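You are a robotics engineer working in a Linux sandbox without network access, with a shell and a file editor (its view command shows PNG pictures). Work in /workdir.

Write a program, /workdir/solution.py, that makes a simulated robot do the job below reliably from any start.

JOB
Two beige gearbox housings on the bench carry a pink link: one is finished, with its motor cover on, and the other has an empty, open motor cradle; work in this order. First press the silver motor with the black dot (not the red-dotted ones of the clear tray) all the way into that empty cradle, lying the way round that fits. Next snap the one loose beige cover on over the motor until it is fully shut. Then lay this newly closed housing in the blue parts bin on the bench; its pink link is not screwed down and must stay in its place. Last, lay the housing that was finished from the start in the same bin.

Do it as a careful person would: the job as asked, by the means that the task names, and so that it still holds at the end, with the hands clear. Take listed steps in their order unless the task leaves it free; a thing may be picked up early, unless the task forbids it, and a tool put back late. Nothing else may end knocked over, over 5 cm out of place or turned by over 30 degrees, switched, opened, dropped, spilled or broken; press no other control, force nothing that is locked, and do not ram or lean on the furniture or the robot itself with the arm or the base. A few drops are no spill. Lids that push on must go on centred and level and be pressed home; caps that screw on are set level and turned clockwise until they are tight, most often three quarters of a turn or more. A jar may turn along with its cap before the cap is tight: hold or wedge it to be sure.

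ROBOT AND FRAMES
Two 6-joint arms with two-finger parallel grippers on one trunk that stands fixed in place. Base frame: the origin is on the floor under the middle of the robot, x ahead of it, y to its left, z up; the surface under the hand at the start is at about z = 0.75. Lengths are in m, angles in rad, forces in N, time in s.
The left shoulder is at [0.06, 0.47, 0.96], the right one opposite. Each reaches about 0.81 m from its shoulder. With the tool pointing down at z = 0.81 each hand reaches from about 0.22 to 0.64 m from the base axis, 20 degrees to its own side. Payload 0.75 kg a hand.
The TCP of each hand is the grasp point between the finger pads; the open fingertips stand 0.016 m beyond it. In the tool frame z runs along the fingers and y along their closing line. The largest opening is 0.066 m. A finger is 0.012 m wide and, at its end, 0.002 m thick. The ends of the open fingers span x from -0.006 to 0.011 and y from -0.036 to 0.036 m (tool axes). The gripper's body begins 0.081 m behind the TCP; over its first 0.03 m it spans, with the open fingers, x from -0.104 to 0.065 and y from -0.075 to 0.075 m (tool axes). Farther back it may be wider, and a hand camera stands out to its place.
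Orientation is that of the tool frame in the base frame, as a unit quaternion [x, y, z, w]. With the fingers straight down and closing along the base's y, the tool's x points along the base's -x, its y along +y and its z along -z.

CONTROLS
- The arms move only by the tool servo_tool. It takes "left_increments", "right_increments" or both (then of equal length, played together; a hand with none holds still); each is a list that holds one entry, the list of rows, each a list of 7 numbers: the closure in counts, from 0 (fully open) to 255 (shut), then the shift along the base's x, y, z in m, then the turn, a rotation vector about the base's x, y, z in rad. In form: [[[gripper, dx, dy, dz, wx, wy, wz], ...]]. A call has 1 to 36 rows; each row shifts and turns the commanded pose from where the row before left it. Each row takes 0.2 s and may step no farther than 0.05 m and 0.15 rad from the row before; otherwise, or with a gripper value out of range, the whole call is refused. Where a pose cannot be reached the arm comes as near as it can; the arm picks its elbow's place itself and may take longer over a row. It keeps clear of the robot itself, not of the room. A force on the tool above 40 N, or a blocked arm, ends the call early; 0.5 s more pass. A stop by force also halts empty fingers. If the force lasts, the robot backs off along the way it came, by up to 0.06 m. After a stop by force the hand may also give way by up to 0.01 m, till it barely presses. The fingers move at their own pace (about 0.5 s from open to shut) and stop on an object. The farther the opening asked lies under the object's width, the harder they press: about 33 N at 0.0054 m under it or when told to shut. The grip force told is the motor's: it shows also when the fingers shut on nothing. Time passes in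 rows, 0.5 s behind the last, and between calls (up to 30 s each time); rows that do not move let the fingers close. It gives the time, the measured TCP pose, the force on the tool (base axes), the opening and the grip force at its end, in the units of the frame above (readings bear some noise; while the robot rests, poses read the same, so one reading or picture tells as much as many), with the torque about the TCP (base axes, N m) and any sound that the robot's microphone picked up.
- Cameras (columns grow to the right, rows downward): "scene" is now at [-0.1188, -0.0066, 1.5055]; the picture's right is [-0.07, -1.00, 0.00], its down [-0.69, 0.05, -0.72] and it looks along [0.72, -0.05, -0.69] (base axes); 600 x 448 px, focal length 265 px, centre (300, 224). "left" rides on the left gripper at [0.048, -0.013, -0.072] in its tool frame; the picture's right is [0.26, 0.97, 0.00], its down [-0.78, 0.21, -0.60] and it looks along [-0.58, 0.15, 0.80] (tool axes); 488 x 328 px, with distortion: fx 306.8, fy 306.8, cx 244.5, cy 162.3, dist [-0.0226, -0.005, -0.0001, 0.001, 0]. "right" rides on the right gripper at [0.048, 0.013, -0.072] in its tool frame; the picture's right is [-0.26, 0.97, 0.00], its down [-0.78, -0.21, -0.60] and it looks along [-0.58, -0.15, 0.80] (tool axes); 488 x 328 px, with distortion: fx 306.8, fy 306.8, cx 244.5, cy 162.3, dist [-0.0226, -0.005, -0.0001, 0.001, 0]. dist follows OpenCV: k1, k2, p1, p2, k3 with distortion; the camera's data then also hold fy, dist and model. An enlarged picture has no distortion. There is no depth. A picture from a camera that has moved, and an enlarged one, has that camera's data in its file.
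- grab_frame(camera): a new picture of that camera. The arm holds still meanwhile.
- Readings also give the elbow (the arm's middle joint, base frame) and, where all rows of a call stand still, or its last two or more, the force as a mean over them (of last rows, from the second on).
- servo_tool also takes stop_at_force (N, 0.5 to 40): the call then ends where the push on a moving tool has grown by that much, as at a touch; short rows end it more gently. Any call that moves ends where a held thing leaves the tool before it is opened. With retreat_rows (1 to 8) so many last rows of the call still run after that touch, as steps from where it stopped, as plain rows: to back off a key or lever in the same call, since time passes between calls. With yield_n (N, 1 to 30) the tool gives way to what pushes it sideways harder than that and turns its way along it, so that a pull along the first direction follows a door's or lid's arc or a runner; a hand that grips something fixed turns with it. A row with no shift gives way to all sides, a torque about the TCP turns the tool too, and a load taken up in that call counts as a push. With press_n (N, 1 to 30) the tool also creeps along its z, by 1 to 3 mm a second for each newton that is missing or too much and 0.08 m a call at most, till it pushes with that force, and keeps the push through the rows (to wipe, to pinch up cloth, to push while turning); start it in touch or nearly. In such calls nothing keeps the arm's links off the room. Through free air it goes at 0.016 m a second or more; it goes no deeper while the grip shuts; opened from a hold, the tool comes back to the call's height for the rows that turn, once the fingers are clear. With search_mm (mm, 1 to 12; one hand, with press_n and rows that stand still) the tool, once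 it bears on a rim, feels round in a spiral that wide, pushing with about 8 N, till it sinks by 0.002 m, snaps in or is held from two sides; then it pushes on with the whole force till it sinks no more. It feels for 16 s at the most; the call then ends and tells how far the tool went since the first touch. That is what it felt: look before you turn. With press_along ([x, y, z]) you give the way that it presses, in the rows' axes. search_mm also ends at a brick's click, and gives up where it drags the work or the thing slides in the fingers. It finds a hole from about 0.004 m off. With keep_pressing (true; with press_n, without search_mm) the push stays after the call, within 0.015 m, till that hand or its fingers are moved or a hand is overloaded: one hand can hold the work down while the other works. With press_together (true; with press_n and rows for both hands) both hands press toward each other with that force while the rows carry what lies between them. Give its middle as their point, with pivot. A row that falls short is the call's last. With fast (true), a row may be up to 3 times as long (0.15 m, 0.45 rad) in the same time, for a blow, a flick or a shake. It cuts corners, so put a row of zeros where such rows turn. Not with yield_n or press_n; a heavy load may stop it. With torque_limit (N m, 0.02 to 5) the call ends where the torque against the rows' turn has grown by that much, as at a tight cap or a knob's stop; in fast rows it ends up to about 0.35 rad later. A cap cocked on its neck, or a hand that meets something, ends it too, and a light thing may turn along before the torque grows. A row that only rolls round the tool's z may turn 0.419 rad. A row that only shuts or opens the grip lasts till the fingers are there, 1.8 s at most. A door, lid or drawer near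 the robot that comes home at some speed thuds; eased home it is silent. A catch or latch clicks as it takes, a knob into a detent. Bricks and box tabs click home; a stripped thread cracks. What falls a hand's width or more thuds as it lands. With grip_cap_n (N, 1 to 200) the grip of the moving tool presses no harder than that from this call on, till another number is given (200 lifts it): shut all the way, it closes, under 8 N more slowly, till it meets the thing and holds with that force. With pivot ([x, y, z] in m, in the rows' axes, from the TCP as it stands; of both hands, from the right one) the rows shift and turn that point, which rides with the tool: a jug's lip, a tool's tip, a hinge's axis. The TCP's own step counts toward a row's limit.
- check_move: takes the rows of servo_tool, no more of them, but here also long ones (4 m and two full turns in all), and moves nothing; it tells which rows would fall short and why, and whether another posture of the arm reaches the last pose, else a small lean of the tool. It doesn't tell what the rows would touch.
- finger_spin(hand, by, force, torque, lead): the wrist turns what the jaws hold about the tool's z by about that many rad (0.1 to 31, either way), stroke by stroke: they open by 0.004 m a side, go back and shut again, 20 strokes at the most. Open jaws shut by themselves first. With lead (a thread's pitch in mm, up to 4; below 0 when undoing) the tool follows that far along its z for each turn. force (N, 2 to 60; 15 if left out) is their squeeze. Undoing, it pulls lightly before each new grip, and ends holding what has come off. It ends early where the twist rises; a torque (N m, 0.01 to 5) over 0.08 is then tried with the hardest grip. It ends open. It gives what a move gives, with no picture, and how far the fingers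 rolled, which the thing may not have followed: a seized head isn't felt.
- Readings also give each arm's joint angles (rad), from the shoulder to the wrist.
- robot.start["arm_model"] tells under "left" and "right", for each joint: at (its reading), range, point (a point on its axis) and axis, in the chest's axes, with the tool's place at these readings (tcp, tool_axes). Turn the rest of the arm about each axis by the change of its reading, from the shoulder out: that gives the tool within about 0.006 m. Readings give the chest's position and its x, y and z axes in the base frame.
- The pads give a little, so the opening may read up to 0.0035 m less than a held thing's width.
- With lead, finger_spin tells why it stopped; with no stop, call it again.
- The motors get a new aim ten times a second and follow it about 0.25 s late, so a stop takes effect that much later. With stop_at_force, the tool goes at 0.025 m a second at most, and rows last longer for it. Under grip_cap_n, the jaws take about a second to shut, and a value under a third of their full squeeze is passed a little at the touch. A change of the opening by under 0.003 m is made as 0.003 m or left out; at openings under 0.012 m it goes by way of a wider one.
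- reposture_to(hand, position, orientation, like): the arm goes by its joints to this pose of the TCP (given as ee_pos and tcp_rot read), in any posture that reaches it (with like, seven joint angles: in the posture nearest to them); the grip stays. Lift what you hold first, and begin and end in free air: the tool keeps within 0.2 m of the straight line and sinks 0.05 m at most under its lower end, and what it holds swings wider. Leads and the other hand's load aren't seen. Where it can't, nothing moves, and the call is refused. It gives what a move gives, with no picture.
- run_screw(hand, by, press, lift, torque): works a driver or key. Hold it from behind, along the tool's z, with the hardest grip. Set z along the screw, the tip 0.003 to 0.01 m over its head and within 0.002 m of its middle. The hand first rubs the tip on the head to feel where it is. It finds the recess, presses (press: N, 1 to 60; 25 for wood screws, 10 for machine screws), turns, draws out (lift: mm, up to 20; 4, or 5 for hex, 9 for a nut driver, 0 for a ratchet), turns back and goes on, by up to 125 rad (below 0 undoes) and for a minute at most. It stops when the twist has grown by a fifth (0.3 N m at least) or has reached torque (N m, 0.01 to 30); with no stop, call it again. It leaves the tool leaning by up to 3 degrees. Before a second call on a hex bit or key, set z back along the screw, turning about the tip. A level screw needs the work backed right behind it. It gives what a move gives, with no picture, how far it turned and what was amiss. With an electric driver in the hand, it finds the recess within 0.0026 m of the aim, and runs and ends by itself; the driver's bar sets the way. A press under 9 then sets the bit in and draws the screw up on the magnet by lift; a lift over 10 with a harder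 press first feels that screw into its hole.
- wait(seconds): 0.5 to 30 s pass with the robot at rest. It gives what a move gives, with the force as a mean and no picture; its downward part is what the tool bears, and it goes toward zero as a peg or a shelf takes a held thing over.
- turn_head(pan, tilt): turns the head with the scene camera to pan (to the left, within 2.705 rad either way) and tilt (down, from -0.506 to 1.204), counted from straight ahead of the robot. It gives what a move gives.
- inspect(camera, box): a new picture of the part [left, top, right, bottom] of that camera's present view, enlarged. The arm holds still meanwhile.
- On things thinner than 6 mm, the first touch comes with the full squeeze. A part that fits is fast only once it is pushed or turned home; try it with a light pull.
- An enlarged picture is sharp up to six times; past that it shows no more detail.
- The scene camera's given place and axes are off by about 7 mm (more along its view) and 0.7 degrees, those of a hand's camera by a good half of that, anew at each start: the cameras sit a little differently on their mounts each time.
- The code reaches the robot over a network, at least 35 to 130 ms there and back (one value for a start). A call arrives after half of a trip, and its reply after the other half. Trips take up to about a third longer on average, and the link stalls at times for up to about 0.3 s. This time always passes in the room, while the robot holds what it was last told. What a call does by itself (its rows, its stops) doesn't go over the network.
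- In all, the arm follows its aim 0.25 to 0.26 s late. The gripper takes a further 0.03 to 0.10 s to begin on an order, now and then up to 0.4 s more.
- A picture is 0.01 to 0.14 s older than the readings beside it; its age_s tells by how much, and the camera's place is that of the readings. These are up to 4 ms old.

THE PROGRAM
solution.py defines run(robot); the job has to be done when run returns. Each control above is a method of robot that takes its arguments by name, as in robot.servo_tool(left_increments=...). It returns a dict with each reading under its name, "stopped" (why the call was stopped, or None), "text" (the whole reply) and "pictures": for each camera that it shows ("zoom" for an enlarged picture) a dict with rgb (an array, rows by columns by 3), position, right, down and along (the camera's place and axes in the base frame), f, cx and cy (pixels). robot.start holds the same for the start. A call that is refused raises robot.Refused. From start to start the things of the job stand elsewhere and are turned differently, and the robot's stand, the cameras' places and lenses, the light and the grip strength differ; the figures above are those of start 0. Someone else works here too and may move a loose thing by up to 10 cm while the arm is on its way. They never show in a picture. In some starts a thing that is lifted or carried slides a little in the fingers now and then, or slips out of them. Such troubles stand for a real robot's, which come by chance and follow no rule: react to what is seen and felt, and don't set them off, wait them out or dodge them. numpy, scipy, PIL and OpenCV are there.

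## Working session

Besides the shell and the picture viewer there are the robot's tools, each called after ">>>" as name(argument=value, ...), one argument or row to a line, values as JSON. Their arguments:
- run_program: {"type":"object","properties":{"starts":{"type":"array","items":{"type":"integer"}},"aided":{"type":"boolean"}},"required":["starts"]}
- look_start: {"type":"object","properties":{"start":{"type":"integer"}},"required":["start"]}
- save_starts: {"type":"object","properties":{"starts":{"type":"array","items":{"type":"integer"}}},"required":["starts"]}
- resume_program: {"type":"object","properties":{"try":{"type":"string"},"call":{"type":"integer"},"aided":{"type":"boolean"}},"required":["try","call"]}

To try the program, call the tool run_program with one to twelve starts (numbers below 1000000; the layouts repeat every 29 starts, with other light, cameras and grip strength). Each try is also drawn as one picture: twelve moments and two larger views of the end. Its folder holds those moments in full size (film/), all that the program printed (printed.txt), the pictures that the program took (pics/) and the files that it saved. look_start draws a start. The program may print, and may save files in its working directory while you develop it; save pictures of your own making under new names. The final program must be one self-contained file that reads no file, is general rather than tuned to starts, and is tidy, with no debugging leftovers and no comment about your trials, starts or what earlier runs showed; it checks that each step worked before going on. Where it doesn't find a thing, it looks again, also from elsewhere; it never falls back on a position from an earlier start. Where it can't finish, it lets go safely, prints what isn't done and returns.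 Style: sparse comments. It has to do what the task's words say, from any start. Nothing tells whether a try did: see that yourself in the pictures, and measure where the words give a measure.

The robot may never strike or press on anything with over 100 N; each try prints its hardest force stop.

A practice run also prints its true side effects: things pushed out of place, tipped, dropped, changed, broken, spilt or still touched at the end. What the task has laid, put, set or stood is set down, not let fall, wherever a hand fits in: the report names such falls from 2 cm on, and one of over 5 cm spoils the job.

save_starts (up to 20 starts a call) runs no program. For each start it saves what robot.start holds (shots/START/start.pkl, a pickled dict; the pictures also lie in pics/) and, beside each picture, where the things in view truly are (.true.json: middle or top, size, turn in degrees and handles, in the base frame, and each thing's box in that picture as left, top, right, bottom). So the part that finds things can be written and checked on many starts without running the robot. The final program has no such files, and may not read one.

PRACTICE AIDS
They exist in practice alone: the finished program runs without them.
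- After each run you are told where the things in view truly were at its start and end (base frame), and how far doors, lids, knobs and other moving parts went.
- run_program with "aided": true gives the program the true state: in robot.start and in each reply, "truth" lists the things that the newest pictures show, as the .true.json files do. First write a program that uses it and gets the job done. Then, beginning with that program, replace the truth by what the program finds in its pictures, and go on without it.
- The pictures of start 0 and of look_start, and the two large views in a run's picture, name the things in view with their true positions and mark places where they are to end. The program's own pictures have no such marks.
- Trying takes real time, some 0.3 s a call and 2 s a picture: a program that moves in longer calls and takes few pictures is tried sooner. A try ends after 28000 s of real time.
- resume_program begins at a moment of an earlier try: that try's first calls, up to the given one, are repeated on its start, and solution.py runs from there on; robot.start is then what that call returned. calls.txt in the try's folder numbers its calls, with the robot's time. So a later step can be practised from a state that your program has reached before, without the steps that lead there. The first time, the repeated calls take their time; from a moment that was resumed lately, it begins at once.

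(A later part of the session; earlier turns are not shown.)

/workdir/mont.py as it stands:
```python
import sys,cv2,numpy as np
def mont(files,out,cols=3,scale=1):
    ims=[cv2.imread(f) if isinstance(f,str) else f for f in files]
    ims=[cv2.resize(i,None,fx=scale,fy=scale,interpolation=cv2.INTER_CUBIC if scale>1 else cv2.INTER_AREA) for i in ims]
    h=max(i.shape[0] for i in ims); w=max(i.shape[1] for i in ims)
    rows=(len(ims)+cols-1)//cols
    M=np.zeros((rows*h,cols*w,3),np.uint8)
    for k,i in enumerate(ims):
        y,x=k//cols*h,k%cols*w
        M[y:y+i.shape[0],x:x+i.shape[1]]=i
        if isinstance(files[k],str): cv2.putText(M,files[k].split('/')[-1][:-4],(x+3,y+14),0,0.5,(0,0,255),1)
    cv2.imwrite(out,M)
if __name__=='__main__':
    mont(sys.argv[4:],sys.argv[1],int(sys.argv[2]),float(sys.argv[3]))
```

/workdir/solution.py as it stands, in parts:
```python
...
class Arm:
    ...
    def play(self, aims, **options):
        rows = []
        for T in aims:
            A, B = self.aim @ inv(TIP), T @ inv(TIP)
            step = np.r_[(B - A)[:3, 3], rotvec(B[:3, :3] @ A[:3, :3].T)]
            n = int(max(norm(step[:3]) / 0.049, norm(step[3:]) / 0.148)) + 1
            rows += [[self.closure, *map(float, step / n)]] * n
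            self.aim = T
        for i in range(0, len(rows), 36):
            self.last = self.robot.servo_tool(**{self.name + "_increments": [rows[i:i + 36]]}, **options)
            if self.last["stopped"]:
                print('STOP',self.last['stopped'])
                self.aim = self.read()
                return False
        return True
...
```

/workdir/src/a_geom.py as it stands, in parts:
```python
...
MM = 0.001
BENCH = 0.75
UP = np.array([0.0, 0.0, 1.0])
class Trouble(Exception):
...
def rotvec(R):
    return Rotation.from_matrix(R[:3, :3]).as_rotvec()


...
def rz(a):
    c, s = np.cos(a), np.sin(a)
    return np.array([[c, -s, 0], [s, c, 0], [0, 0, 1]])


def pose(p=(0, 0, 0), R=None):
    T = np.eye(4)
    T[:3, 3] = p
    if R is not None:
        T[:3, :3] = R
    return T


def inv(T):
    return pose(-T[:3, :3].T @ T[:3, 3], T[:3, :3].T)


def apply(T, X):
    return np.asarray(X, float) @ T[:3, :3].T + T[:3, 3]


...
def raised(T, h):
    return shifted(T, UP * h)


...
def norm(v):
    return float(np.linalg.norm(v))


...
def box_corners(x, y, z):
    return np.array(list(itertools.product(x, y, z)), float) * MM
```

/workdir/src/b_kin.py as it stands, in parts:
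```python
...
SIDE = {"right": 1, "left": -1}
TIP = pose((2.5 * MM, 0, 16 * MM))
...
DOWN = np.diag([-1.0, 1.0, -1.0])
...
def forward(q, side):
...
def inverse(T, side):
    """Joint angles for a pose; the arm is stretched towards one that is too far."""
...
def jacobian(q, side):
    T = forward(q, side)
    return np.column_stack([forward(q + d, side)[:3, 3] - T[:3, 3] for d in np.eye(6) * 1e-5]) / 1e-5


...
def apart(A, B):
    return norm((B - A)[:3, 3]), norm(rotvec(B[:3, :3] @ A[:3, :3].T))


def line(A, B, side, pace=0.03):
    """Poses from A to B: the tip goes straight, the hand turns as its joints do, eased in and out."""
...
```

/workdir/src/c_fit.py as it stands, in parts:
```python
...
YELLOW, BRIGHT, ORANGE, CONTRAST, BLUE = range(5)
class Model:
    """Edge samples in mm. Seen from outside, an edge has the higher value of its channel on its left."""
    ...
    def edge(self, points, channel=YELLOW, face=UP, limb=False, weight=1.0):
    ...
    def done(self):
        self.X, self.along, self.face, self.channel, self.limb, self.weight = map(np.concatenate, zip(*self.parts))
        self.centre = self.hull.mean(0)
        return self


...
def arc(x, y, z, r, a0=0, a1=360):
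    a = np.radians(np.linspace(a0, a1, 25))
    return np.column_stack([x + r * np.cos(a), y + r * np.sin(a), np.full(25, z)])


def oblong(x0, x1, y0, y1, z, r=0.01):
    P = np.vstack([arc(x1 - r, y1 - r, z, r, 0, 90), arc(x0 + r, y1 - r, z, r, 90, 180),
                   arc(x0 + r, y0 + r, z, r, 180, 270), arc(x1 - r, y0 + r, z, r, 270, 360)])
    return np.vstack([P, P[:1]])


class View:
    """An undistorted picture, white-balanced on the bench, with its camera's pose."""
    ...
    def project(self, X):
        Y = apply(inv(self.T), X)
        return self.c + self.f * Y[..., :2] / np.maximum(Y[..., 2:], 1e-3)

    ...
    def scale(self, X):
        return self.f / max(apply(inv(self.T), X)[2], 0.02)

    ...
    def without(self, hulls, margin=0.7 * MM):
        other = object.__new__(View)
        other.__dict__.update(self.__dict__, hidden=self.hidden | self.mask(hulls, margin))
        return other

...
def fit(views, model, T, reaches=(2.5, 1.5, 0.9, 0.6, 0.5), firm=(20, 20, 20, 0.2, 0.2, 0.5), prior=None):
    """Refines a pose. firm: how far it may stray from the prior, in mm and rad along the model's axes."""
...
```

>>> run_program(
  starts=[7],
)

```text
start 7: the program ran to its end; ended at 161 s after 93 calls; force stops 0; side effects: none; picture: runs/009_start7/film.png
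truly, at the start (base frame, m): black-dotted motor middle [0.309, 0.007, 0.757], turned 110.0 degrees; motor cradle of the housing with a loose link top [0.248, -0.094, 0.752], turned 54.0 degrees; housing with a loose link middle [0.287, -0.102, 0.761], turned 54.0 degrees; pin bin top [0.52, -0.01, 0.754], turned 90.0 degrees; closed motor housing middle [0.285, 0.276, 0.761], turned -167.0 degrees; motor cover middle [0.37, 0.1, 0.756], turned 90.0 degrees; motor cover middle [0.296, 0.237, 0.767], turned -167.0 degrees; bare housing middle [0.511, 0.246, 0.761], turned 81.0 degrees; pin bin middle [0.52, -0.01, 0.787], turned 90.0 degrees; reject dish middle [0.49, -0.165, 0.762], turned 90.0 degrees; marker pen middle [0.56, -0.17, 0.759], turned 102.0 degrees; screw tray middle [0.565, 0.375, 0.758], turned 93.0 degrees; bare housing middle [0.509, 0.497, 0.761], turned 94.0 degrees; toy motor middle [0.675, -0.119, 0.772], turned 92.0 degrees; toy motor middle [0.675, -0.144, 0.772], turned 91.0 degrees; toy motor middle [0.676, -0.169, 0.772], turned 92.0 degrees
truly, at the end (base frame, m): black-dotted motor middle [0.309, 0.007, 0.757], turned 110.0 degrees; motor cradle of the housing with a loose link top [0.248, -0.094, 0.752], turned 54.0 degrees; housing with a loose link middle [0.287, -0.102, 0.761], turned 54.0 degrees; pin bin top [0.52, -0.01, 0.754], turned 90.0 degrees; closed motor housing middle [0.285, 0.276, 0.761], turned -167.0 degrees; motor cover middle [0.296, 0.237, 0.767], turned -167.0 degrees; bare housing middle [0.511, 0.246, 0.761], turned 81.0 degrees; bare housing middle [0.509, 0.497, 0.761], turned 94.0 degrees; motor cover middle [0.37, 0.1, 0.756], turned 90.0 degrees; screw tray middle [0.565, 0.375, 0.758], turned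 93.0 degrees; bare housing middle [0.514, 0.565, 0.761], turned 87.0 degrees; reject dish middle [0.49, -0.165, 0.762], turned 90.0 degrees; pin bin middle [0.52, -0.01, 0.787], turned 90.0 degrees
.11  0.02 -0.  ]
4 True 1 [0.4  1.18 0.13] [0.23 0.25 0.67] [ 0.14 -0.09 -0.  ]
4 True 1 [-0.36 -0.08 -0.04] [0.61 0.65 0.43] [ 0.27 -0.18 -0.  ]
4 True 1 [ 0.07 -0.02  0.1 ] [-0.29 -0.22  0.2 ] [-0.14  0.09  0.11]
4 True 1 [-1.    0.5  -0.34] [-1.   -0.09 -0.96] [-0.    0.   -0.11]
4 True 1 [-0.7   0.38  0.79] [0.42 1.89 1.4 ] [ 0.25 -0.07 -0.  ]
creep [-0.79 -0.43 -0.3 ]
[[  1.45   2.52]
 [ -2.6   22.46]
 [-10.92   8.07]
 [ -2.31   1.6 ]
 [ -9.44   1.96]
 [  3.87   4.41]]
0 [ 0.33 -0.1   0.8 ] right hand would fall short: row 15, 16, 17, 18, 19, 20, 21, 22, 23 (row 15: the arm would meet the robot's body; short by 0.01 m and 0.0 rad; no clear posture reaches the last pose from here)
90 [ 0.33 -0.1   0.8 ] right hand would fall short: row 11, 12, 13, 14, 15, 16, 17, 18, 19, 20, 21, 22, 23 (row 11: the arm would meet the robot's body; short by 0.006 m and 0.0 rad; no clear posture reaches the last pose from here)
170 [ 0.33 -0.1   0.8 ] right hand would fall short: row 13, 14, 15, 16, 17, 18, 19, 20, 21, 22, 23 (row 13: the arm would meet the robot's body; short by 0.005 m and 0.0 rad; no clear posture reaches the last pose from here)
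-90 [ 0.33 -0.1   0.8 ] right hand would fall short: row 11, 12, 13, 14, 15, 16, 17, 18, 19, 20, 21, 22, 23 (row 11: the arm would meet the robot's body; short by 0.005 m and 0.0 rad; no clear posture reaches the last pose from here)
dict_keys(['stopped', 'text', 'time', 'left_ee_pos', 'left_tcp_rot', 'left_force', 'left_ft_torque', 'left_width', 'left_grip_force', 'left_joint angles', 'left_elbow', 'right_ee_pos', 'right_tcp_rot', 'right_force', 'right_ft_torque', 'right_width', 'right_grip_force', 'right_joint angles', 'right_elbow', 'chest position', 'chest axes', 'head pan, tilt', 'pictures'])
dict_keys(['stopped', 'text', 'time', 'left_ee_pos', 'left_tcp_rot', 'left_force', 'left_ft_torque', 'left_width', 'left_grip_force', 'left_joint angles', 'left_elbow', 'right_ee_pos', 'right_tcp_rot', 'right_force', 'right_ft_torque', 'right_width', 'right_grip_force', 'right_joint angles', 'right_elbow', 'chest position', 'chest axes', 'head pan, tilt', 'pictures'])
dict_keys(['stopped', 'text', 'time', 'left_ee_pos', 'left_tcp_rot', 'left_force', 'left_ft_torque', 'left_width', 'left_grip_force', 'left_joint angles', 'left_elbow', 'right_ee_pos', 'right_tcp_rot', 'right_force', 'right_ft_torque', 'right_width', 'right_grip_force', 'right_joint angles', 'right_elbow', 'chest position', 'chest axes', 'head pan, tilt', 'pictures'])
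```

```bash
cd /workdir; head -68 runs/009_start7/printed.txt; ls -la --time-style=full-iso runs/009_start7 runs/009_start7/pics | head -30
```

```text
init [-6.55 -8.98 -9.61] [-1.78  1.28  0.15]
init [ 0.56  0.66 -0.2 ] [ 0.09  0.14 -0.19]
init [ 0.27  0.09 -0.09] [-0.14  0.09  0.04]
2 True 30 [ 5.95 14.7   6.04] [-0.39 -0.37 -0.44] [-0.05  0.22 -0.07]
2 True 30 [-29.29   1.88   2.52] [0.78 1.27 0.36] [ 0.14 -0.09  0.04]
2 True 30 [13.01 -7.1  -1.83] [-0.44 -0.94  2.04] [0.   0.   0.04]
2 True 30 [15.4  -9.01  1.24] [ 0.89 -0.22  0.16] [0.22 0.05 0.04]
2 True 30 [-19.44  -3.22 -18.68] [ 0.13  0.02 -0.72] [-0.14  0.09 -0.07]
2 True 10 [16.72  3.15  7.64] [-0.95 -1.76 -0.63] [-0.16  0.2   0.04]
2 True 10 [-7.33 -0.02  2.44] [ 0.1   1.27 -0.46] [ 0.36 -0.04 -0.07]
2 True 10 [2.94 8.03 6.45] [-0.54 -1.09 -0.04] [-0.22 -0.05 -0.19]
2 True 10 [-14.07 -18.01  -7.05] [-0.75  0.62  1.95] [0.22 0.05 0.04]
2 True 10 [14.48 11.99  0.41] [ 1.04  0.11 -0.3 ] [-0.11 -0.02  0.04]
2 True 3 [ 3.81 -2.   -0.68] [ 0.49  1.   -0.62] [0. 0. 0.]
2 True 3 [3.68 1.16 1.19] [-0.1  -0.9  -0.49] [-0.14  0.09 -0.  ]
2 True 3 [-0.93 -2.97  0.3 ] [-0.35 -0.79  1.09] [ 0.14 -0.09 -0.11]
2 True 3 [ 0.2  -2.21 -1.23] [-0.89  0.48  0.13] [-0.11 -0.02  0.  ]
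2 True 3 [-0.13 -1.7  -0.18] [ 0.23  0.3  -0.72] [0. 0. 0.]
2 True 1 [ 0.06  0.02 -0.3 ] [0.27 0.08 0.2 ] [ 0.02 -0.11  0.  ]
2 True 1 [0.36 0.53 0.19] [-0.08  0.03 -0.69] [-0.14  0.09 -0.  ]
2 True 1 [-0.49  0.44 -0.3 ] [ 0.02 -0.04  0.2 ] [ 0.02 -0.11  0.11]
2 True 1 [ 0.53 -0.64  0.55] [-0.25 -0.71 -0.14] [-0.14  0.09  0.36]
2 True 1 [-0.01 -0.75 -0.19] [-0.66  0.39  0.28] [ 0.14 -0.09  0.  ]
creep [0.52 0.04 0.59]
0 False 30 [ -3.81  11.75 -17.87] [0.28 0.66 0.57] [ 0.16 -0.2   0.04]
0 False 30 [-21.19  -1.98   8.71] [-0.09 -0.31 -0.69] [-0.14  0.09  0.04]
0 False 30 [ 24.27  10.38 -20.58] [-0.04 -1.55 -1.32] [0.   0.   0.04]
0 False 30 [ 0.38  9.92 25.64] [ 0.56  0.57 -2.03] [-0.05  0.22  0.04]
0 False 30 [-19.73  -9.07  11.95] [-1.21  1.42  1.74] [0.11 0.02 0.04]
0 False 10 [ 21.18 -17.03 -15.19] [-1.26 -1.95 -0.29] [-0.18  0.31  0.04]
0 False 10 [-4.77  1.35 13.84] [0.63 0.59 0.34] [-0.07 -0.25 -0.07]
0 False 10 [  1.2   -7.7  -12.16] [-0.78  0.9   1.55] [ 0.29 -0.29 -0.07]
0 False 10 [ 4.93 12.97  1.77] [-0.87  0.03 -1.95] [-0.05  0.22  0.15]
0 False 10 [-4.44 -1.43  8.6 ] [-0.2   1.27  0.19] [ 0.    0.   -0.43]
0 False 3 [ 1.58  0.46 -0.17] [-0.48 -0.56  0.47] [0. 0. 0.]
0 False 3 [-0.47  1.9  -4.05] [ 0.64 -1.44  0.76] [-0.13  0.09  0.  ]
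0 False 3 [-0.25  0.06 -2.57] [-0.71 -0.98 -1.74] [-0.09 -0.13  0.  ]
0 False 3 [ 0.6  -1.17  1.55] [-0.47 -1.47 -0.33] [-0.52  0.25 -0.  ]
0 False 3 [-0.23  1.2   2.19] [2.26 2.45 2.68] [ 0.56 -0.47  0.  ]
0 False 1 [ 0.23 -0.53 -0.91] [ 0.23  0.47 -0.2 ] [ 0.16 -0.2   0.  ]
0 False 1 [ 1.05 -0.07 -0.41] [ 0.92 -0.27 -1.28] [-0.13  0.09 -0.11]
0 False 1 [ 0.09 -0.11  0.51] [1.16 1.39 2.38] [ 0.27 -0.18  0.  ]
0 False 1 [ 0.02  0.01 -0.43] [-0.21 -0.34  0.03] [-0.11 -0.02  0.11]
0 False 1 [ 0.28 -0.62  0.4 ] [-0.37 -0.54 -0.7 ] [-0.22 -0.04 -0.  ]
creep [ 0.1 -0.8  1.9]
4 True 30 [ 21.67 -30.43 -47.47] [-0.29 -4.28  1.5 ] [-0.16  0.2   0.15]
4 True 30 [-16.04  77.59  24.87] [ 1.56  2.28 -1.79] [ 0.05 -0.22  0.04]
4 True 30 [-35.17 -37.54   4.68] [ 0.36 -0.02  3.42] [ 0.16 -0.2  -0.19]
4 True 30 [ 13.04 -16.84  21.29] [-1.09  1.18 -0.88] [0.   0.   0.26]
4 True 30 [  2.9   10.09 -11.88] [ 0.47 -0.91 -2.92] [-0.14  0.09 -0.07]
4 True 10 [ 1.76 -6.01  0.39] [0.69 0.09 1.2 ] [ 0.14 -0.09 -0.19]
4 True 10 [ 4.42 -4.91 -2.05] [1.38 1.43 1.65] [ 0.25 -0.07  0.26]
4 True 10 [7.32 5.   4.58] [-0.69  0.07 -1.66] [-0.27  0.18  0.04]
4 True 10 [-4.98 -2.27  0.62] [-0.01 -0.65  0.18] [-0.02  0.11 -0.19]
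4 True 10 [-0.51  4.87 -5.76] [0.11 0.33 0.16] [-0.02  0.11 -0.07]
4 True 3 [ 1.5  -1.06 -1.9 ] [-1.73 -0.54 -0.99] [-0.02  0.11  0.  ]
4 True 3 [-1.62 -0.7   2.93] [-1.39 -1.17  2.87] [ 0.11  0.02 -0.  ]
4 True 3 [-2.12  0.29 -3.85] [-1.8  -1.06 -1.14] [-0.25  0.07  0.11]
4 True 3 [-0.    1.62 -0.43] [ 0.7  -0.32 -0.87] [0. 0. 0.]
4 True 3 [-1.13  0.42  1.26] [0.23 0.51 0.44] [ 0.11  0.02 -0.  ]
4 True 1 [0.4  1.18 0.13] [0.23 0.25 0.67] [ 0.14 -0.09 -0.  ]
4 True 1 [-0.36 -0.08 -0.04] [0.61 0.65 0.43] [ 0.27 -0.18 -0.  ]
4 True 1 [ 0.07 -0.02  0.1 ] [-0.29 -0.22  0.2 ] [-0.14  0.09  0.11]
4 True 1 [-1.    0.5  -0.34] [-1.   -0.09 -0.96] [-0.    0.   -0.11]
4 True 1 [-0.7   0.38  0.79] [0.42 1.89 1.4 ] [ 0.25 -0.07 -0.  ]
creep [-0.79 -0.43 -0.3 ]
[[  1.45   2.52]
 [ -2.6   22.46]
runs/009_start7:
total 4812
drwxr-xr-x 4 agent agent    4096 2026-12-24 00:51:53.573682978 +0000 .
drwxr-xr-x 9 agent agent    4096 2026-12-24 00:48:22.033674055 +0000 ..
-rw-r--r-- 1 agent agent    1930 1970-01-01 00:00:00.000000000 +0000 calls.txt
drwxr-xr-x 2 agent agent    4096 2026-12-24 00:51:53.537682976 +0000 film
-rw-r--r-- 1 agent agent  984236 1970-01-01 00:00:00.000000000 +0000 film.png
-rw-r--r-- 1 agent agent 3897059 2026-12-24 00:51:38.795071913 +0000 log.pkl
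drwxr-xr-x 2 agent agent    4096 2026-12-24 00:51:38.774770149 +0000 pics
-rw-r--r-- 1 agent agent    6455 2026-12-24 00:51:37.809682313 +0000 printed.txt
-rw-r--r-- 1 agent agent    8421 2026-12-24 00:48:22.039066112 +0000 solution.py

runs/009_start7/pics:
total 2500
drwxr-xr-x 2 agent agent   4096 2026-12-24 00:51:38.774770149 +0000 .
drwxr-xr-x 4 agent agent   4096 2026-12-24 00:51:53.573682978 +0000 ..
-rw-r--r-- 1 agent agent    274 1970-01-01 00:00:00.000000000 +0000 000_left.json
-rw-r--r-- 1 agent agent 203627 1970-01-01 00:00:00.000000000 +0000 000_left.png
-rw-r--r-- 1 agent agent    279 1970-01-01 00:00:00.000000000 +0000 000_right.json
-rw-r--r-- 1 agent agent 243692 1970-01-01 00:00:00.000000000 +0000 000_right.png
-rw-r--r-- 1 agent agent    200 1970-01-01 00:00:00.000000000 +0000 000_scene.json
-rw-r--r-- 1 agent agent 348916 1970-01-01 00:00:00.000000000 +0000 000_scene.png
-rw-r--r-- 1 agent agent    202 1970-01-01 00:00:00.000000000 +0000 105_zoom.json
-rw-r--r-- 1 agent agent 224176 1970-01-01 00:00:00.000000000 +0000 105_zoom.png
-rw-r--r-- 1 agent agent    201 1970-01-01 00:00:00.000000000 +0000 107_zoom.json
-rw-r--r-- 1 agent agent 231428 1970-01-01 00:00:00.000000000 +0000 107_zoom.png
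-rw-r--r-- 1 agent agent    200 1970-01-01 00:00:00.000000000 +0000 110_zoom.json
-rw-r--r-- 1 agent agent 217359 1970-01-01 00:00:00.000000000 +0000 110_zoom.png
-rw-r--r-- 1 agent agent    190 1970-01-01 00:00:00.000000000 +0000 112_zoom.json
-rw-r--r-- 1 agent agent 340729 1970-01-01 00:00:00.000000000 +0000 112_zoom.png
```

```bash
cd /workdir; cat > t4.py <<'E'
import pickle,numpy as np,cv2
from mont import mont
np.set_printoptions(precision=1,suppress=True,linewidth=220)
LOG,pics=pickle.load(open('runs/009_start7/log.pkl','rb'))
for s,q,way,last,end,lead,hold,centre in LOG[1:]:
    print(hold,int(centre),' | '.join('%6.1f %6.1f %6.1f'%((q-s)[j]*1e3,(end-s)[j]*1e3,(last-end)[j]*1e3) for j in (0,1,2,4)))
mont([p['rgb'][:,:,::-1].copy() for p in pics],'v/a.png',3)
E
python3 t4.py
```

```text
2 1   83.1   83.7    2.4 |  180.7  184.6   16.0 |  270.9  299.3   -0.4 | -466.0 -460.2   -9.7
2 1   -0.6   -2.1   -2.1 |   -4.0   -0.9  -26.5 |  -28.4  -33.1  -14.7 |   -5.7   -4.2  -11.3
2 1    1.5    1.1    3.4 |   -3.0   -0.1  -29.3 |    4.7   -0.1    4.8 |   -1.6    3.2  -15.3
2 1    5.4    4.4    4.1 |   44.3   45.1   15.0 | -100.5 -100.4  -14.8 |   53.4   55.2   -6.3
2 1   53.3   53.2    4.1 |  -50.6  -48.1  -31.0 |   81.2   75.5    8.5 |  -33.4  -32.9  -14.1
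2 1  -29.8  -30.0   -1.4 |    5.1   -0.9   19.4 |   -2.5    0.9  -14.2 |    0.2    2.8  -12.8
2 1  -35.7  -38.7    1.5 |   -0.4   -1.7  -27.8 |   -3.7   -1.9  -14.7 |    4.1    0.8   -3.0
2 1   31.3   31.1    5.1 |  -15.9  -12.7  -31.7 |   95.3   92.2    9.4 |  -76.5  -73.8  -15.9
2 1  -25.5  -26.5    1.0 |   24.8   22.0   17.7 |  -71.8  -64.5  -18.4 |   44.2   43.9   -6.0
2 1   13.2   13.2    5.8 |  -19.1  -18.9  -29.6 |   25.1   26.3    2.7 |  -10.2  -17.4   -8.2
2 1    4.5    5.5    4.8 |   24.0   22.1   19.1 |  -65.6  -62.0  -21.3 |   47.3   48.6   -4.3
2 1    4.4    5.2    4.2 |  -66.8  -71.1  -23.9 |  143.0  143.3    0.3 |  -79.1  -78.2  -12.6
2 1  -11.4  -12.5    0.4 |   58.8   62.4   18.9 | -104.8 -110.1  -15.5 |   49.0   52.1   -8.1
2 1   -8.6   -8.4    0.0 |    1.9    6.4   14.8 |   -1.0   -6.8  -10.3 |   -0.9    0.4  -16.5
2 1   -5.0   -5.8    1.0 |    8.4    8.3   17.1 |  -19.2  -17.3  -15.1 |   10.8   11.8   -9.3
2 1   -1.6   -1.9    0.8 |  -10.5  -16.8  -22.9 |   17.6   24.9   -0.7 |   -7.1  -10.9  -12.5
2 1   -2.7   -0.1   -2.0 |   -4.2   -3.6  -26.4 |   11.9   10.4    4.2 |   -7.7   -5.3  -16.8
2 1   -1.6   -1.7   -0.3 |   -4.7   -2.5  -28.3 |    9.0    7.7    4.6 |   -4.3   -5.2  -14.5
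2 1   -0.1    0.2    1.9 |    0.6    0.0   18.9 |    0.1    0.3   -6.2 |   -0.7   -1.7  -14.0
2 1   -0.0    0.1    2.0 |    1.9    4.7   15.7 |   -4.0   -6.6  -13.1 |    2.1    4.7  -10.2
2 1    1.3    1.9    4.0 |    0.7   -0.6   19.0 |   -0.2    1.4   -6.7 |   -0.5   -2.2  -13.6
2 1   -1.6   -1.9   -0.1 |   -1.6   -1.7  -26.9 |    0.8    1.7    3.5 |    0.7    2.9  -10.5
2 1   -0.8    0.8   -1.9 |   -1.9   -4.4  -24.5 |    4.0    7.3    0.7 |   -2.1   -5.8  -11.5
0 0   16.6   17.5    3.2 |   50.4   48.9   20.1 |  -25.8  -25.3  -16.2 |  -24.6  -27.9  -10.9
0 0   34.1   33.9    3.7 |  -49.9  -48.0  -27.3 |   58.2   57.3    3.7 |   -4.0   -2.3  -13.8
0 0  -31.2  -32.7    0.3 |   97.2   94.6   20.7 | -101.8  -92.3  -24.8 |    1.8   -5.2   -0.6
0 0    9.4    7.8    6.5 |   -4.8    2.6  -32.0 |  -83.0  -89.4  -17.5 |   87.8   89.5   -2.9
0 0   25.6   28.6    3.4 |  -79.2  -80.3  -30.0 |  100.5   96.3    4.8 |  -24.0  -20.2  -12.4
0 0  -53.4  -54.7    0.2 |    8.6    5.3   18.3 |   39.0   46.0   -2.5 |  -46.1  -44.2  -13.9
0 0   10.9   12.3    3.1 |  -27.1  -25.7  -29.3 |   -1.7   -5.3  -15.9 |   23.1   24.1   -8.3
0 0  -12.3   -9.3   -3.9 |   -1.9   -7.9  -22.8 |   47.2   52.1   -3.6 |  -44.0  -50.0   -7.9
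0 0    4.9    5.2    1.4 |   47.2   50.4   17.7 |  -90.6  -89.2  -22.1 |   50.4   48.6   -2.2
0 0    7.3    8.9   -0.2 |  -25.2  -22.2  -30.2 |   14.3    8.2    2.7 |    8.2   11.2   -5.4
0 0   -2.2   -2.0   -4.4 |    4.4    1.3   19.6 |   -7.1   -3.4  -22.5 |    2.8    2.1   -3.4
0 0    2.8    0.1    3.1 |    9.8    7.9   19.8 |   -3.0   -2.3  -21.1 |   -6.8   -2.8  -13.6
0 0    0.5    1.9    0.0 |    3.0    1.3   20.3 |    3.7   13.0  -10.6 |   -6.8  -14.2   -3.9
0 0   -2.3   -2.5   -3.6 |   -4.3   -1.7  -29.3 |    2.2   -1.3   -1.3 |    2.1   12.9  -13.7
0 0    1.7    1.2    1.5 |    0.2   -1.5   -2.9 |   -8.2  -14.9  -15.6 |    8.0    3.7   -2.2
0 0   -0.9   -0.2   -4.4 |    0.1   -1.0   -3.5 |    3.1    5.7   -4.5 |   -3.2   -8.9   -4.6
0 0   -1.9   -3.7   -2.0 |    2.2    6.8   13.9 |   -2.5   -6.1  -17.1 |    0.2    2.1   -7.9
0 0   -0.3   -0.7   -0.5 |   -0.8   -1.9  -27.7 |   -0.3   -6.9  -13.1 |    1.2    3.1   -5.7
0 0   -0.0    0.6   -1.5 |    0.6    0.3   17.7 |    0.5    0.9   -0.8 |   -1.1    0.2  -10.2
0 0   -1.1    0.1   -4.6 |   -1.8   -1.0  -29.2 |    1.8    2.8   -1.5 |    0.0    1.1   -8.0
4 1  -75.7  -80.9    1.6 |   30.0   19.4   27.8 |  119.7  133.6  -14.6 | -147.2 -146.3  -10.2
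4 1  110.1  110.9    5.3 |  153.6  164.7   16.1 | -376.5 -391.1  -16.6 |  218.6  219.4   -6.4
4 1   21.8   21.9    5.2 | -183.8 -191.1  -22.4 |  322.5  323.1    0.0 | -136.1 -133.5  -13.6
4 1  -41.1  -37.9   -2.8 |  -51.7  -49.1  -25.1 |   14.5   13.1    1.4 |   41.3   40.1   -7.7
4 1    5.5    3.7    4.7 |   48.8   52.9   17.3 |  -43.4  -40.3  -19.4 |   -5.4   -9.8   -8.3
4 1   -9.3  -10.4    0.3 |  -16.3  -18.6  -25.1 |   27.7   27.3   -0.7 |  -14.2  -14.4   -9.3
4 1  -13.0  -14.3    1.2 |   -1.1   -0.0  -27.1 |    9.4    1.5    7.0 |   -5.5   -2.9  -11.9
4 1   -6.4   -5.2   -0.8 |   23.9   29.1   14.0 |  -59.0  -62.4  -11.9 |   39.4   43.2   -9.6
4 1    6.0    4.7    5.8 |  -20.3  -21.3  -29.1 |   33.9   35.2    3.5 |  -19.3  -18.1  -14.3
4 1    6.7    6.3    5.8 |   19.4   21.3   14.1 |  -14.0  -18.0   -9.5 |   -6.8   -3.4  -17.3
4 1   -3.7   -1.9   -1.2 |    2.2    0.0   17.3 |    2.8   10.4   -1.8 |   -5.1   -9.1  -11.5
4 1    2.0    2.5    4.4 |   -8.8  -19.4  -19.0 |    5.2   13.8   -5.7 |    3.6    4.1  -10.1
4 1    3.9    6.5    2.2 |    2.4    1.0   20.6 |    9.7   16.3   -6.8 |  -12.0  -13.1  -13.2
4 1    1.7    0.2    5.4 |    5.1    6.6   18.1 |   -7.5   -7.1  -19.5 |    2.4    0.5   -7.4
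4 1    2.4    2.0    4.8 |   -2.5   -2.3  -25.9 |   -0.0   -2.0   -8.9 |    2.6    2.8   -9.0
4 1    0.6    0.5    4.6 |    3.8    2.0   20.9 |   -7.3   -6.4  -20.0 |    3.5    1.6   -6.9
4 1    0.5    0.3    4.8 |   -0.8   -2.5  -23.5 |    1.5    3.0   -4.3 |   -0.8   -6.2   -7.4
4 1   -0.1    0.1    1.8 |   -0.1    0.5   -2.9 |   -0.2   -2.1   -9.7 |    0.3    4.3  -10.9
4 1    2.3    3.9    3.0 |    0.1   -0.5   -1.7 |    1.0    5.6   -7.9 |   -1.1   -5.1   -8.2
4 1    1.6    2.3    3.4 |   -1.2   -0.2  -25.8 |   -0.7   -7.6  -14.1 |    1.9    3.5   -8.6
2 1  -92.3  -89.2   -4.2 | -119.1 -119.7  -24.5 |  184.9  177.3    4.7 |  -61.3  -55.6  -17.2
2 1   -3.1   -6.0   -1.2 |   83.9   80.1   24.2 |   52.5   64.8   -7.9 | -134.1 -136.9  -14.1
2 1   10.4   10.0    4.1 |  -77.9  -67.6  -31.3 |  -60.0  -83.2    0.1 |  132.3  147.9  -25.9
2 1    0.4   -2.4    4.4 |   72.9   72.8   14.6 |   68.2   73.2    9.3 | -143.8 -146.3  -26.1
2 1    4.6    5.7    3.0 |  -92.5  -90.4  -32.5 |  -34.0  -47.9    7.5 |  124.1  139.7  -38.1
2 1   -1.1   -2.5   -0.5 |   81.9   79.3   15.3 |   58.7   72.3    8.6 | -144.4 -147.6  -37.3
2 1   -6.7   -0.8   -1.5 |  -84.1  -87.3  -26.8 |  -53.8  -55.0   -5.0 |  130.0  113.6  -17.4
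2 1   -5.8   -2.8   -9.1 |   87.3   85.9   19.3 |   46.0   52.6    4.0 | -112.5 -112.0  -23.0
2 1   60.4   53.3    3.3 | -245.6 -232.4  -39.0 | -146.3 -176.8   19.5 |  386.0  408.3  -41.5
2 1 -161.7 -161.2   -2.2 |  292.0  291.0    7.2 | -123.1 -106.2    2.3 | -173.7 -176.8  -41.9
2 1  336.4  335.3    3.9 | -456.4 -452.6  -41.6 |  184.8  160.8   26.6 |  258.7  260.7  -40.2
```

View /workdir/v/a.png

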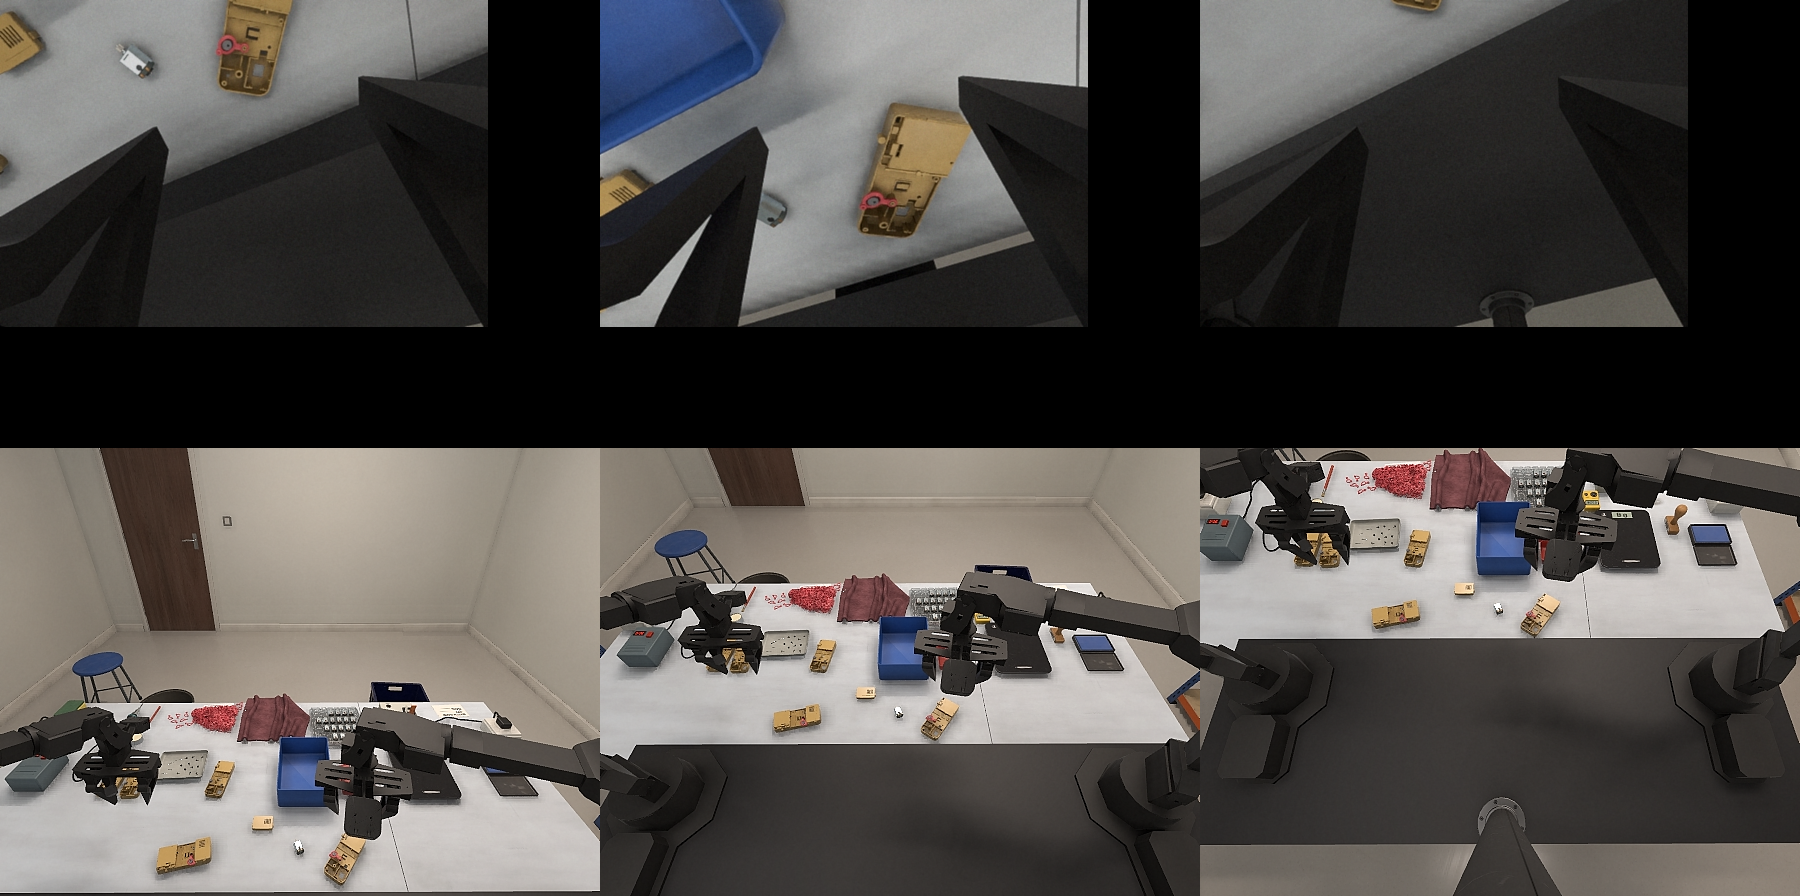

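```bash
cd /workdir; cat > src/d_models.py <<'E'
# ---------------------------------------------------------------- the parts, in mm, z = 0 where they stand

MOTOR_SEAT = pose(np.array([-13, 39, 2]) * MM)
COVER_SEAT = pose(np.array([0, 42.3, 9.76]) * MM)
BIN_HALF, BIN_RIM, BIN_WALL, BIN_FLOOR = np.array([75, 100]), 75, 3, 4


def cover_top(m, offset=(0, 0, 0)):
    m.edge(oblong(-25.95, 25.95, -17.6, 17.6, 12.5, 3.44) + offset)
    for x in -19.25 + 3.62 * np.arange(5):
        m.edge(oblong(x - 0.69, x + 0.69, -9.06, 4.52, 12.2, 0.68)[::-1] + offset)


def cover_model():
    m = Model(1.0, box_corners((-26, 26), (-17.6, 17.6), (3, 12.5)))
    cover_top(m)
    for side in ([[25.86, -14, 4.05], [25.86, 0, 4.05]], [[-25.86, 0, 4.05], [-25.86, -14, 4.05]],
                 [[15, 17.67, 4.05], [-15, 17.67, 4.05]]):
        m.edge(side, face=outward)
    return m.done()


def housing_model(cradle=False, cover=False):
    m = Model(1.5, box_corners((-26, 26), (-60, 60), (0, 19)))
    rim, deck, box = 13.39, 9.44, 19.16

    def rear(z, inset=0):
        return np.vstack([arc(15.5, 49.52, z, 10.48 - inset, 0, 90), arc(-15.5, 49.52, z, 10.48 - inset, 90, 180)])

    def front(z):
        return np.vstack([arc(-22.16, -56.18, z, 3.82, 180, 270), arc(22.16, -56.18, z, 3.82, 270, 360)])

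    m.edge(np.vstack([rear(0), front(0), rear(0)[:1]]), face=outward)
    m.edge([[-25.98, 22, rim], [-25.98, -18.4, rim]])
    m.edge([[25.98, -18.4, rim], [25.98, 6, rim]])
    m.edge(np.vstack([[-25.98, -18.4, box], [-25.98, -60, box], front(box)[25:], [25.98, -44, box]]))
    for hole in ((-17.02, 12.99, deck, 1.42), (-23.56, -30.41, box, 0.71), (-21.07, -10.93, 14.51, 0.9)):
        m.edge(arc(*hole)[::-1])
    m.edge([[x, y, 9.56] for x, y in ((-4.78, 8.77), (5.75, 8.77), (5.75, -0.59), (-4.78, -0.59), (-4.78, 1.62),
                                      (4.23, 1.62), (4.23, 6.3), (-4.78, 6.3), (-4.78, 8.77))])
    m.edge(oblong(15.09, 16.88, -39.74, -29.74, box)[::-1])
    if cradle:
        m.edge(np.vstack([[25.98, 26, rim], rear(rim), [-25.98, 22, rim]]))
        m.edge(np.vstack([[24.36, 27, rim], rear(rim, 1.62), [-24.36, 26, rim]])[::-1])
        for x, y, z, outer, inner in ((7, 39, 19.45, 3.68, 1.91), (19.04, 51.97, 14.42, 2.48, 0.9)):
            m.edge(arc(x, y, z, outer))
            m.edge(arc(x, y, z, inner)[::-1])
        m.edge([[-0.6, 26, 11.51], [-0.6, 54.29, 11.51], [-8, 54.29, 11.51]])
        m.edge([[-2.04, 53, 11.51], [-2.04, 27, 11.51]])
        m.edge([[-9.49, 23.2, deck], [-9.49, 16.65, deck], [-16.51, 16.65, deck], [-16.51, 23.2, deck]])
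    if cover:
        cover_top(m, COVER_SEAT[:3, 3] / MM)
    return m.done()


def motor_model():
    m = Model(0.7, box_corners((-10, 10), (-11.9, 11.9), (0, 15)))
    flat = np.arcsin(0.75)

    def section(y, radius=10, start=-1):
        t = np.linspace(start * flat, flat, 12)
        half = np.column_stack([radius * np.cos(t), np.full(12, y), 7.5 + radius * np.sin(t)])
        return np.vstack([half, half[::-1] * [-1, 1, 1]])

    def radial(X, along):
        n = np.cross([0, -1, 0], along)
        return n * np.sign((n * (X - [0, 0, 7.5])).sum(1))[:, None]

    m.edge(arc(0, 4.08, 15, 2.89)[::-1], BRIGHT, weight=2)
    m.edge(oblong(-3.93, 3.93, -10.25, -9.25, 15, 0.4)[::-1], BRIGHT)
    m.edge(section(6.81, start=0.4), BRIGHT, radial)
    m.edge(section(-11.87), CONTRAST, radial)
    m.edge(section(11.87, 9.82), CONTRAST, radial)
    for s in (-1, 1):
        m.edge(oblong(4.37 * s - 0.95, 4.37 * s + 0.95, 8.41, 11.87, 15.23), ORANGE, weight=2)
        m.edge([[6.6 * s, -10.9, 15], [6.6 * s, 5.8, 15]], CONTRAST, weight=0.5)
        for t in np.radians(np.arange(-45, 46, 6)):
            n = np.array([s * np.cos(t), 0, np.sin(t)])
            m.edge([10 * n + [0, -10.9, 7.5], 10 * n + [0, 3.8, 7.5]], CONTRAST, n, True, 0.5)
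    return m.done()


def bin_model():
    x, y = BIN_HALF
    m = Model(5.0, box_corners((-x, x), (-y, y), (0, BIN_RIM)))
    m.edge(oblong(-x, x, -y, y, BIN_RIM, 8), CONTRAST)
    m.edge(oblong(BIN_WALL - x, x - BIN_WALL, BIN_WALL - y, y - BIN_WALL, BIN_RIM, 5), CONTRAST, weight=0.5)
    m.edge(oblong(-x, x, -y, y, 0, 8), BLUE, outward)
    return m.done()


def fingertip_model(width):
    m = Model(0.8, box_corners((-5, 5), (-33, 33), (-20, 0)))
    for s in (-1, 1):
        y = s * (width / MM / 2 + 0.06)
        outer = [[10.38, y + 9.34 * s, -22], [4.97, y + 2.28 * s, 0]]
        inner = [[4.97, y, 0], [-4.97, y, 0], [-10.38, y + 1.25 * s, -22]]
        for points in (outer, inner):
            m.edge(points[::-s], BRIGHT, -UP)
    return m.done()


def finger_hulls(width):
    hulls = []
    for s in (-1, 1):
        y = s * width / MM / 2
        hulls += [np.vstack([box_corners((-5, 5), (y, y + 2.3 * s), [0]), box_corners((-21, 21), (y, y + 25 * s), [-60])]),
                  box_corners((-29, 29), (y, y + 27 * s), (-58, -80))]
    return hulls


HOUSING_OPEN, HOUSING_SHUT = housing_model(cradle=True), housing_model(cover=True)
HOUSING_BASE, COVER, MOTOR, BIN = housing_model(), cover_model(), motor_model(), bin_model()


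E
cat > src/e_arm.py <<'E'
# ---------------------------------------------------------------- arms

OPEN = 66 * MM
TRAVEL = BENCH + 0.11
JOINT_FRICTION = np.array([0.0028, 0.022, 0.009, 0.0015, 0.003, 0.005])
JOINT_STIFFNESS = np.array([150.0, 150.0, 220.0, 45.0, 45.0, 45.0])


class Arm:
    """Poses are those of the point between the fingertips, corrected by what the hand's camera last saw."""

    def __init__(self, rig, name):
        self.rig, self.name, self.side = rig, name, SIDE[name]
        self.twist, self.rise = np.eye(3), 0.0
        self.closure, self.held, self.in_hand = 0, None, None
        self.aim = pose(self.now()[:3, 3], DOWN)
        self.lead = np.column_stack([np.zeros(6), JOINT_FRICTION])
        self.doubt = np.array([np.diag([0.01, 0.15 * b]) ** 2 for b in JOINT_FRICTION])
        picture = rig.reading["pictures"][name]
        self.lens = {k: picture[k] for k in ("f", "cx", "cy")}
        self.size = np.array(picture["rgb"].shape[1::-1])
        self.mount = inv(self.reported()) @ View(picture).T
        self.white = None

    def sense(self, what):
        return self.rig.reading[f"{self.name}_{what}"]

    def reported(self):
        return pose(self.sense("ee_pos"), Rotation.from_quat(self.sense("tcp_rot")).as_matrix()) @ TIP

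    def joints(self):
        q = np.delete(self.sense("joint angles"), 2)
        J = jacobian(q, self.side)
        return q + J.T @ np.linalg.solve(J @ J.T + 0.3 * np.eye(3), (self.reported() - forward(q, self.side))[:3, 3])

    def now(self):
        T = forward(self.joints(), self.side)
        return pose(T[:3, 3] + UP * self.rise, self.twist @ T[:3, :3])

    def raw(self, T):
        return pose(T[:3, 3] - UP * self.rise, self.twist.T @ T[:3, :3])

    def play(self, aims, **options):
        rows = []
        for T in aims:
            A, B = self.aim @ inv(TIP), T @ inv(TIP)
            step = np.r_[(B - A)[:3, 3], rotvec(B[:3, :3] @ A[:3, :3].T)]
            n = int(max(norm(step[:3]) / 0.049, norm(step[3:]) / 0.148)) + 1
            rows += [[self.closure, *map(float, step / n)]] * n
            self.aim = T
        for i in range(0, len(rows), 36):
            reply = self.rig.call("servo_tool", **{self.name + "_increments": [rows[i:i + 36]]}, **options)
            if reply["stopped"]:
                self.aim = self.reported()
                raise Trouble(f"the {self.name} arm stopped: {reply['stopped']}")

    def follow(self, poses):
        """Each joint's command leads it by its sag and friction, both learnt along the way."""
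        start = q = self.joints()
        way, aims = np.zeros(6), []
        for T in poses:
            step = inverse(self.raw(T), self.side) - q
            way = np.where(np.abs(step) > 4e-4, np.sign(step), way)
            q = q + step
            aims.append(q + self.lead[:, 0] + way * self.lead[:, 1])
        self.play([forward(a, self.side) for a in aims + aims[-1:] + [q + self.lead[:, 0]]])
        lag = aims[-1] - self.joints()
        for j in np.flatnonzero(way):
            self.doubt[j, 0, 0] += (0.015 * norm((q - start)[1:])) ** 2 + 0.0003 ** 2
            h = np.array([1, way[j]])
            gain = self.doubt[j] @ h / (h @ self.doubt[j] @ h + 0.001 ** 2)
            self.lead[j] += gain * (lag[j] - h @ self.lead[j])
            self.doubt[j] -= np.outer(gain, h @ self.doubt[j])

    def move(self, *goals, pace=0.03, within=None):
        stops = [self.now(), *goals]
        self.follow([T for A, B in zip(stops, stops[1:]) for T in line(A, B, self.side, pace)])
        for _ in range(3 if within else 0):
            shift, turn = apart(self.now(), goals[-1])
            if shift + 0.05 * turn < within:
                break
            self.follow(goals[-1:])

    def travel(self, goal, width=None):
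        here = self.now()
        self.move(*[raised(T, TRAVEL - T[2, 3]) for T in (here, goal) if T[2, 3] < TRAVEL - 0.01], goal, pace=0.036)

    def park(self):
        home = pose((0.3, -0.47 * self.side, BENCH + 0.16), rz(0.8 * self.side) @ DOWN)
        if apart(self.now(), home)[0] > 0.05:
            self.travel(home)

    def spread(self, width):
        self.closure = int(np.clip(round(255 * (1 - width / OPEN)), 0, 255))

    def look(self, points=None, margin=6 * MM):
        """An enlarged picture round the given points, with the fingers masked."""
        here = self.now()
        whole = View(dict(self.lens, rgb=np.zeros((8, 8, 3))), here @ self.mount, 1)
        box = [0, 0, *self.size.tolist()] if points is None else zoom_box(whole, self.size, points, margin, 3)
        picture = self.rig.robot.inspect(camera=self.name, box=box)["pictures"]["zoom"]
        return View(picture, whole.T).without([apply(here, X) for X in finger_hulls(self.sense("width"))])

    def calibrate(self):
        """Finds the camera's true place from the fingertips in its picture."""
        for turn in (0.7, 0.7, -2.1, 0):
            here, view = self.now(), self.look()
            view.hidden[:] = 0
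            model = fingertip_model(self.sense("width"))
            best = max((fit([view], model, here @ pose(np.array(d) * MM), (5, 3, 2, 1, 0.6, 0.5),
                            (8, 8, 8, 0.004, 0.004, 0.004), here)
                        for d in itertools.product((-5, 0, 5), (-4, 4), (-4, 4))), key=lambda f: f.score)
            if best.score > 0.88:
                self.mount = inv(best.T) @ view.T
                return
            self.move(pose(here[:3, 3], rz(-turn * self.side) @ here[:3, :3]))
        raise Trouble(f"the {self.name} camera does not show the fingertips clearly")


def zoom_box(view, size, points, margin, most):
    uv = np.clip(view.project(points), 0, size)
    low, high = uv.min(0), uv.max(0)
    half = size * np.clip(((high - low + 2 * margin * view.scale(points.mean(0))) / size).max(), 1 / most, 1) / 2
    middle = np.clip((low + high) / 2, half, size - half)
    return np.r_[middle - half, middle + half].round().astype(int).tolist()


E
cat > exp1.py <<'E'
class Rig:
    def __init__(self, robot):
        self.robot, self.reading = robot, robot.start
        self.arms=[Arm(self,n) for n in SIDE]
    def call(self, control, **arguments):
        self.reading = getattr(self.robot, control)(**arguments)
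        return self.reading
def run(robot):
    import pickle,time
    t0=time.time()
    rig=Rig(robot); out={'truth':robot.start.get('truth'),'pics':{}}
    for a in rig.arms:
        a.park(); M=a.mount
        try: a.calibrate()
        except Trouble as e: print(e)
        print(a.name,(a.mount-M)[:3,3]*1000,np.degrees(rotvec(inv(M)@a.mount)))
    r=rig.call('turn_head',pan=0.05,tilt=0.85)
    pic=r['pictures']['scene']; v=View(pic); out['pics']['whole']=pic
    X=box_corners((190,720),(-380,470),[750])
    b=zoom_box(v,v.size,X,0,6); print(b)
    out['pics']['over']=robot.inspect(camera='scene',box=b)['pictures']['zoom']
    for t in out['truth']:
        if 'centre' in t and t['name'] in('black-dotted motor','housing with a loose link','closed motor housing','motor cover','pin bin') and not(t['name']=='motor cover' and t['centre'][2]>0.76) and t['name'] not in out['pics']:
            out['pics'][t['name']]=robot.inspect(camera='scene',box=zoom_box(v,v.size,np.array([t['centre']]),0.15 if 'bin' in t['name'] else 0.08,6))['pictures']['zoom']
    pickle.dump(out,open('log.pkl','wb')); print('real',time.time()-t0)
E
cat src/a_geom.py src/b_kin.py src/c_fit.py src/d_models.py src/e_arm.py exp1.py > solution.py
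```

```text
(no output)
```

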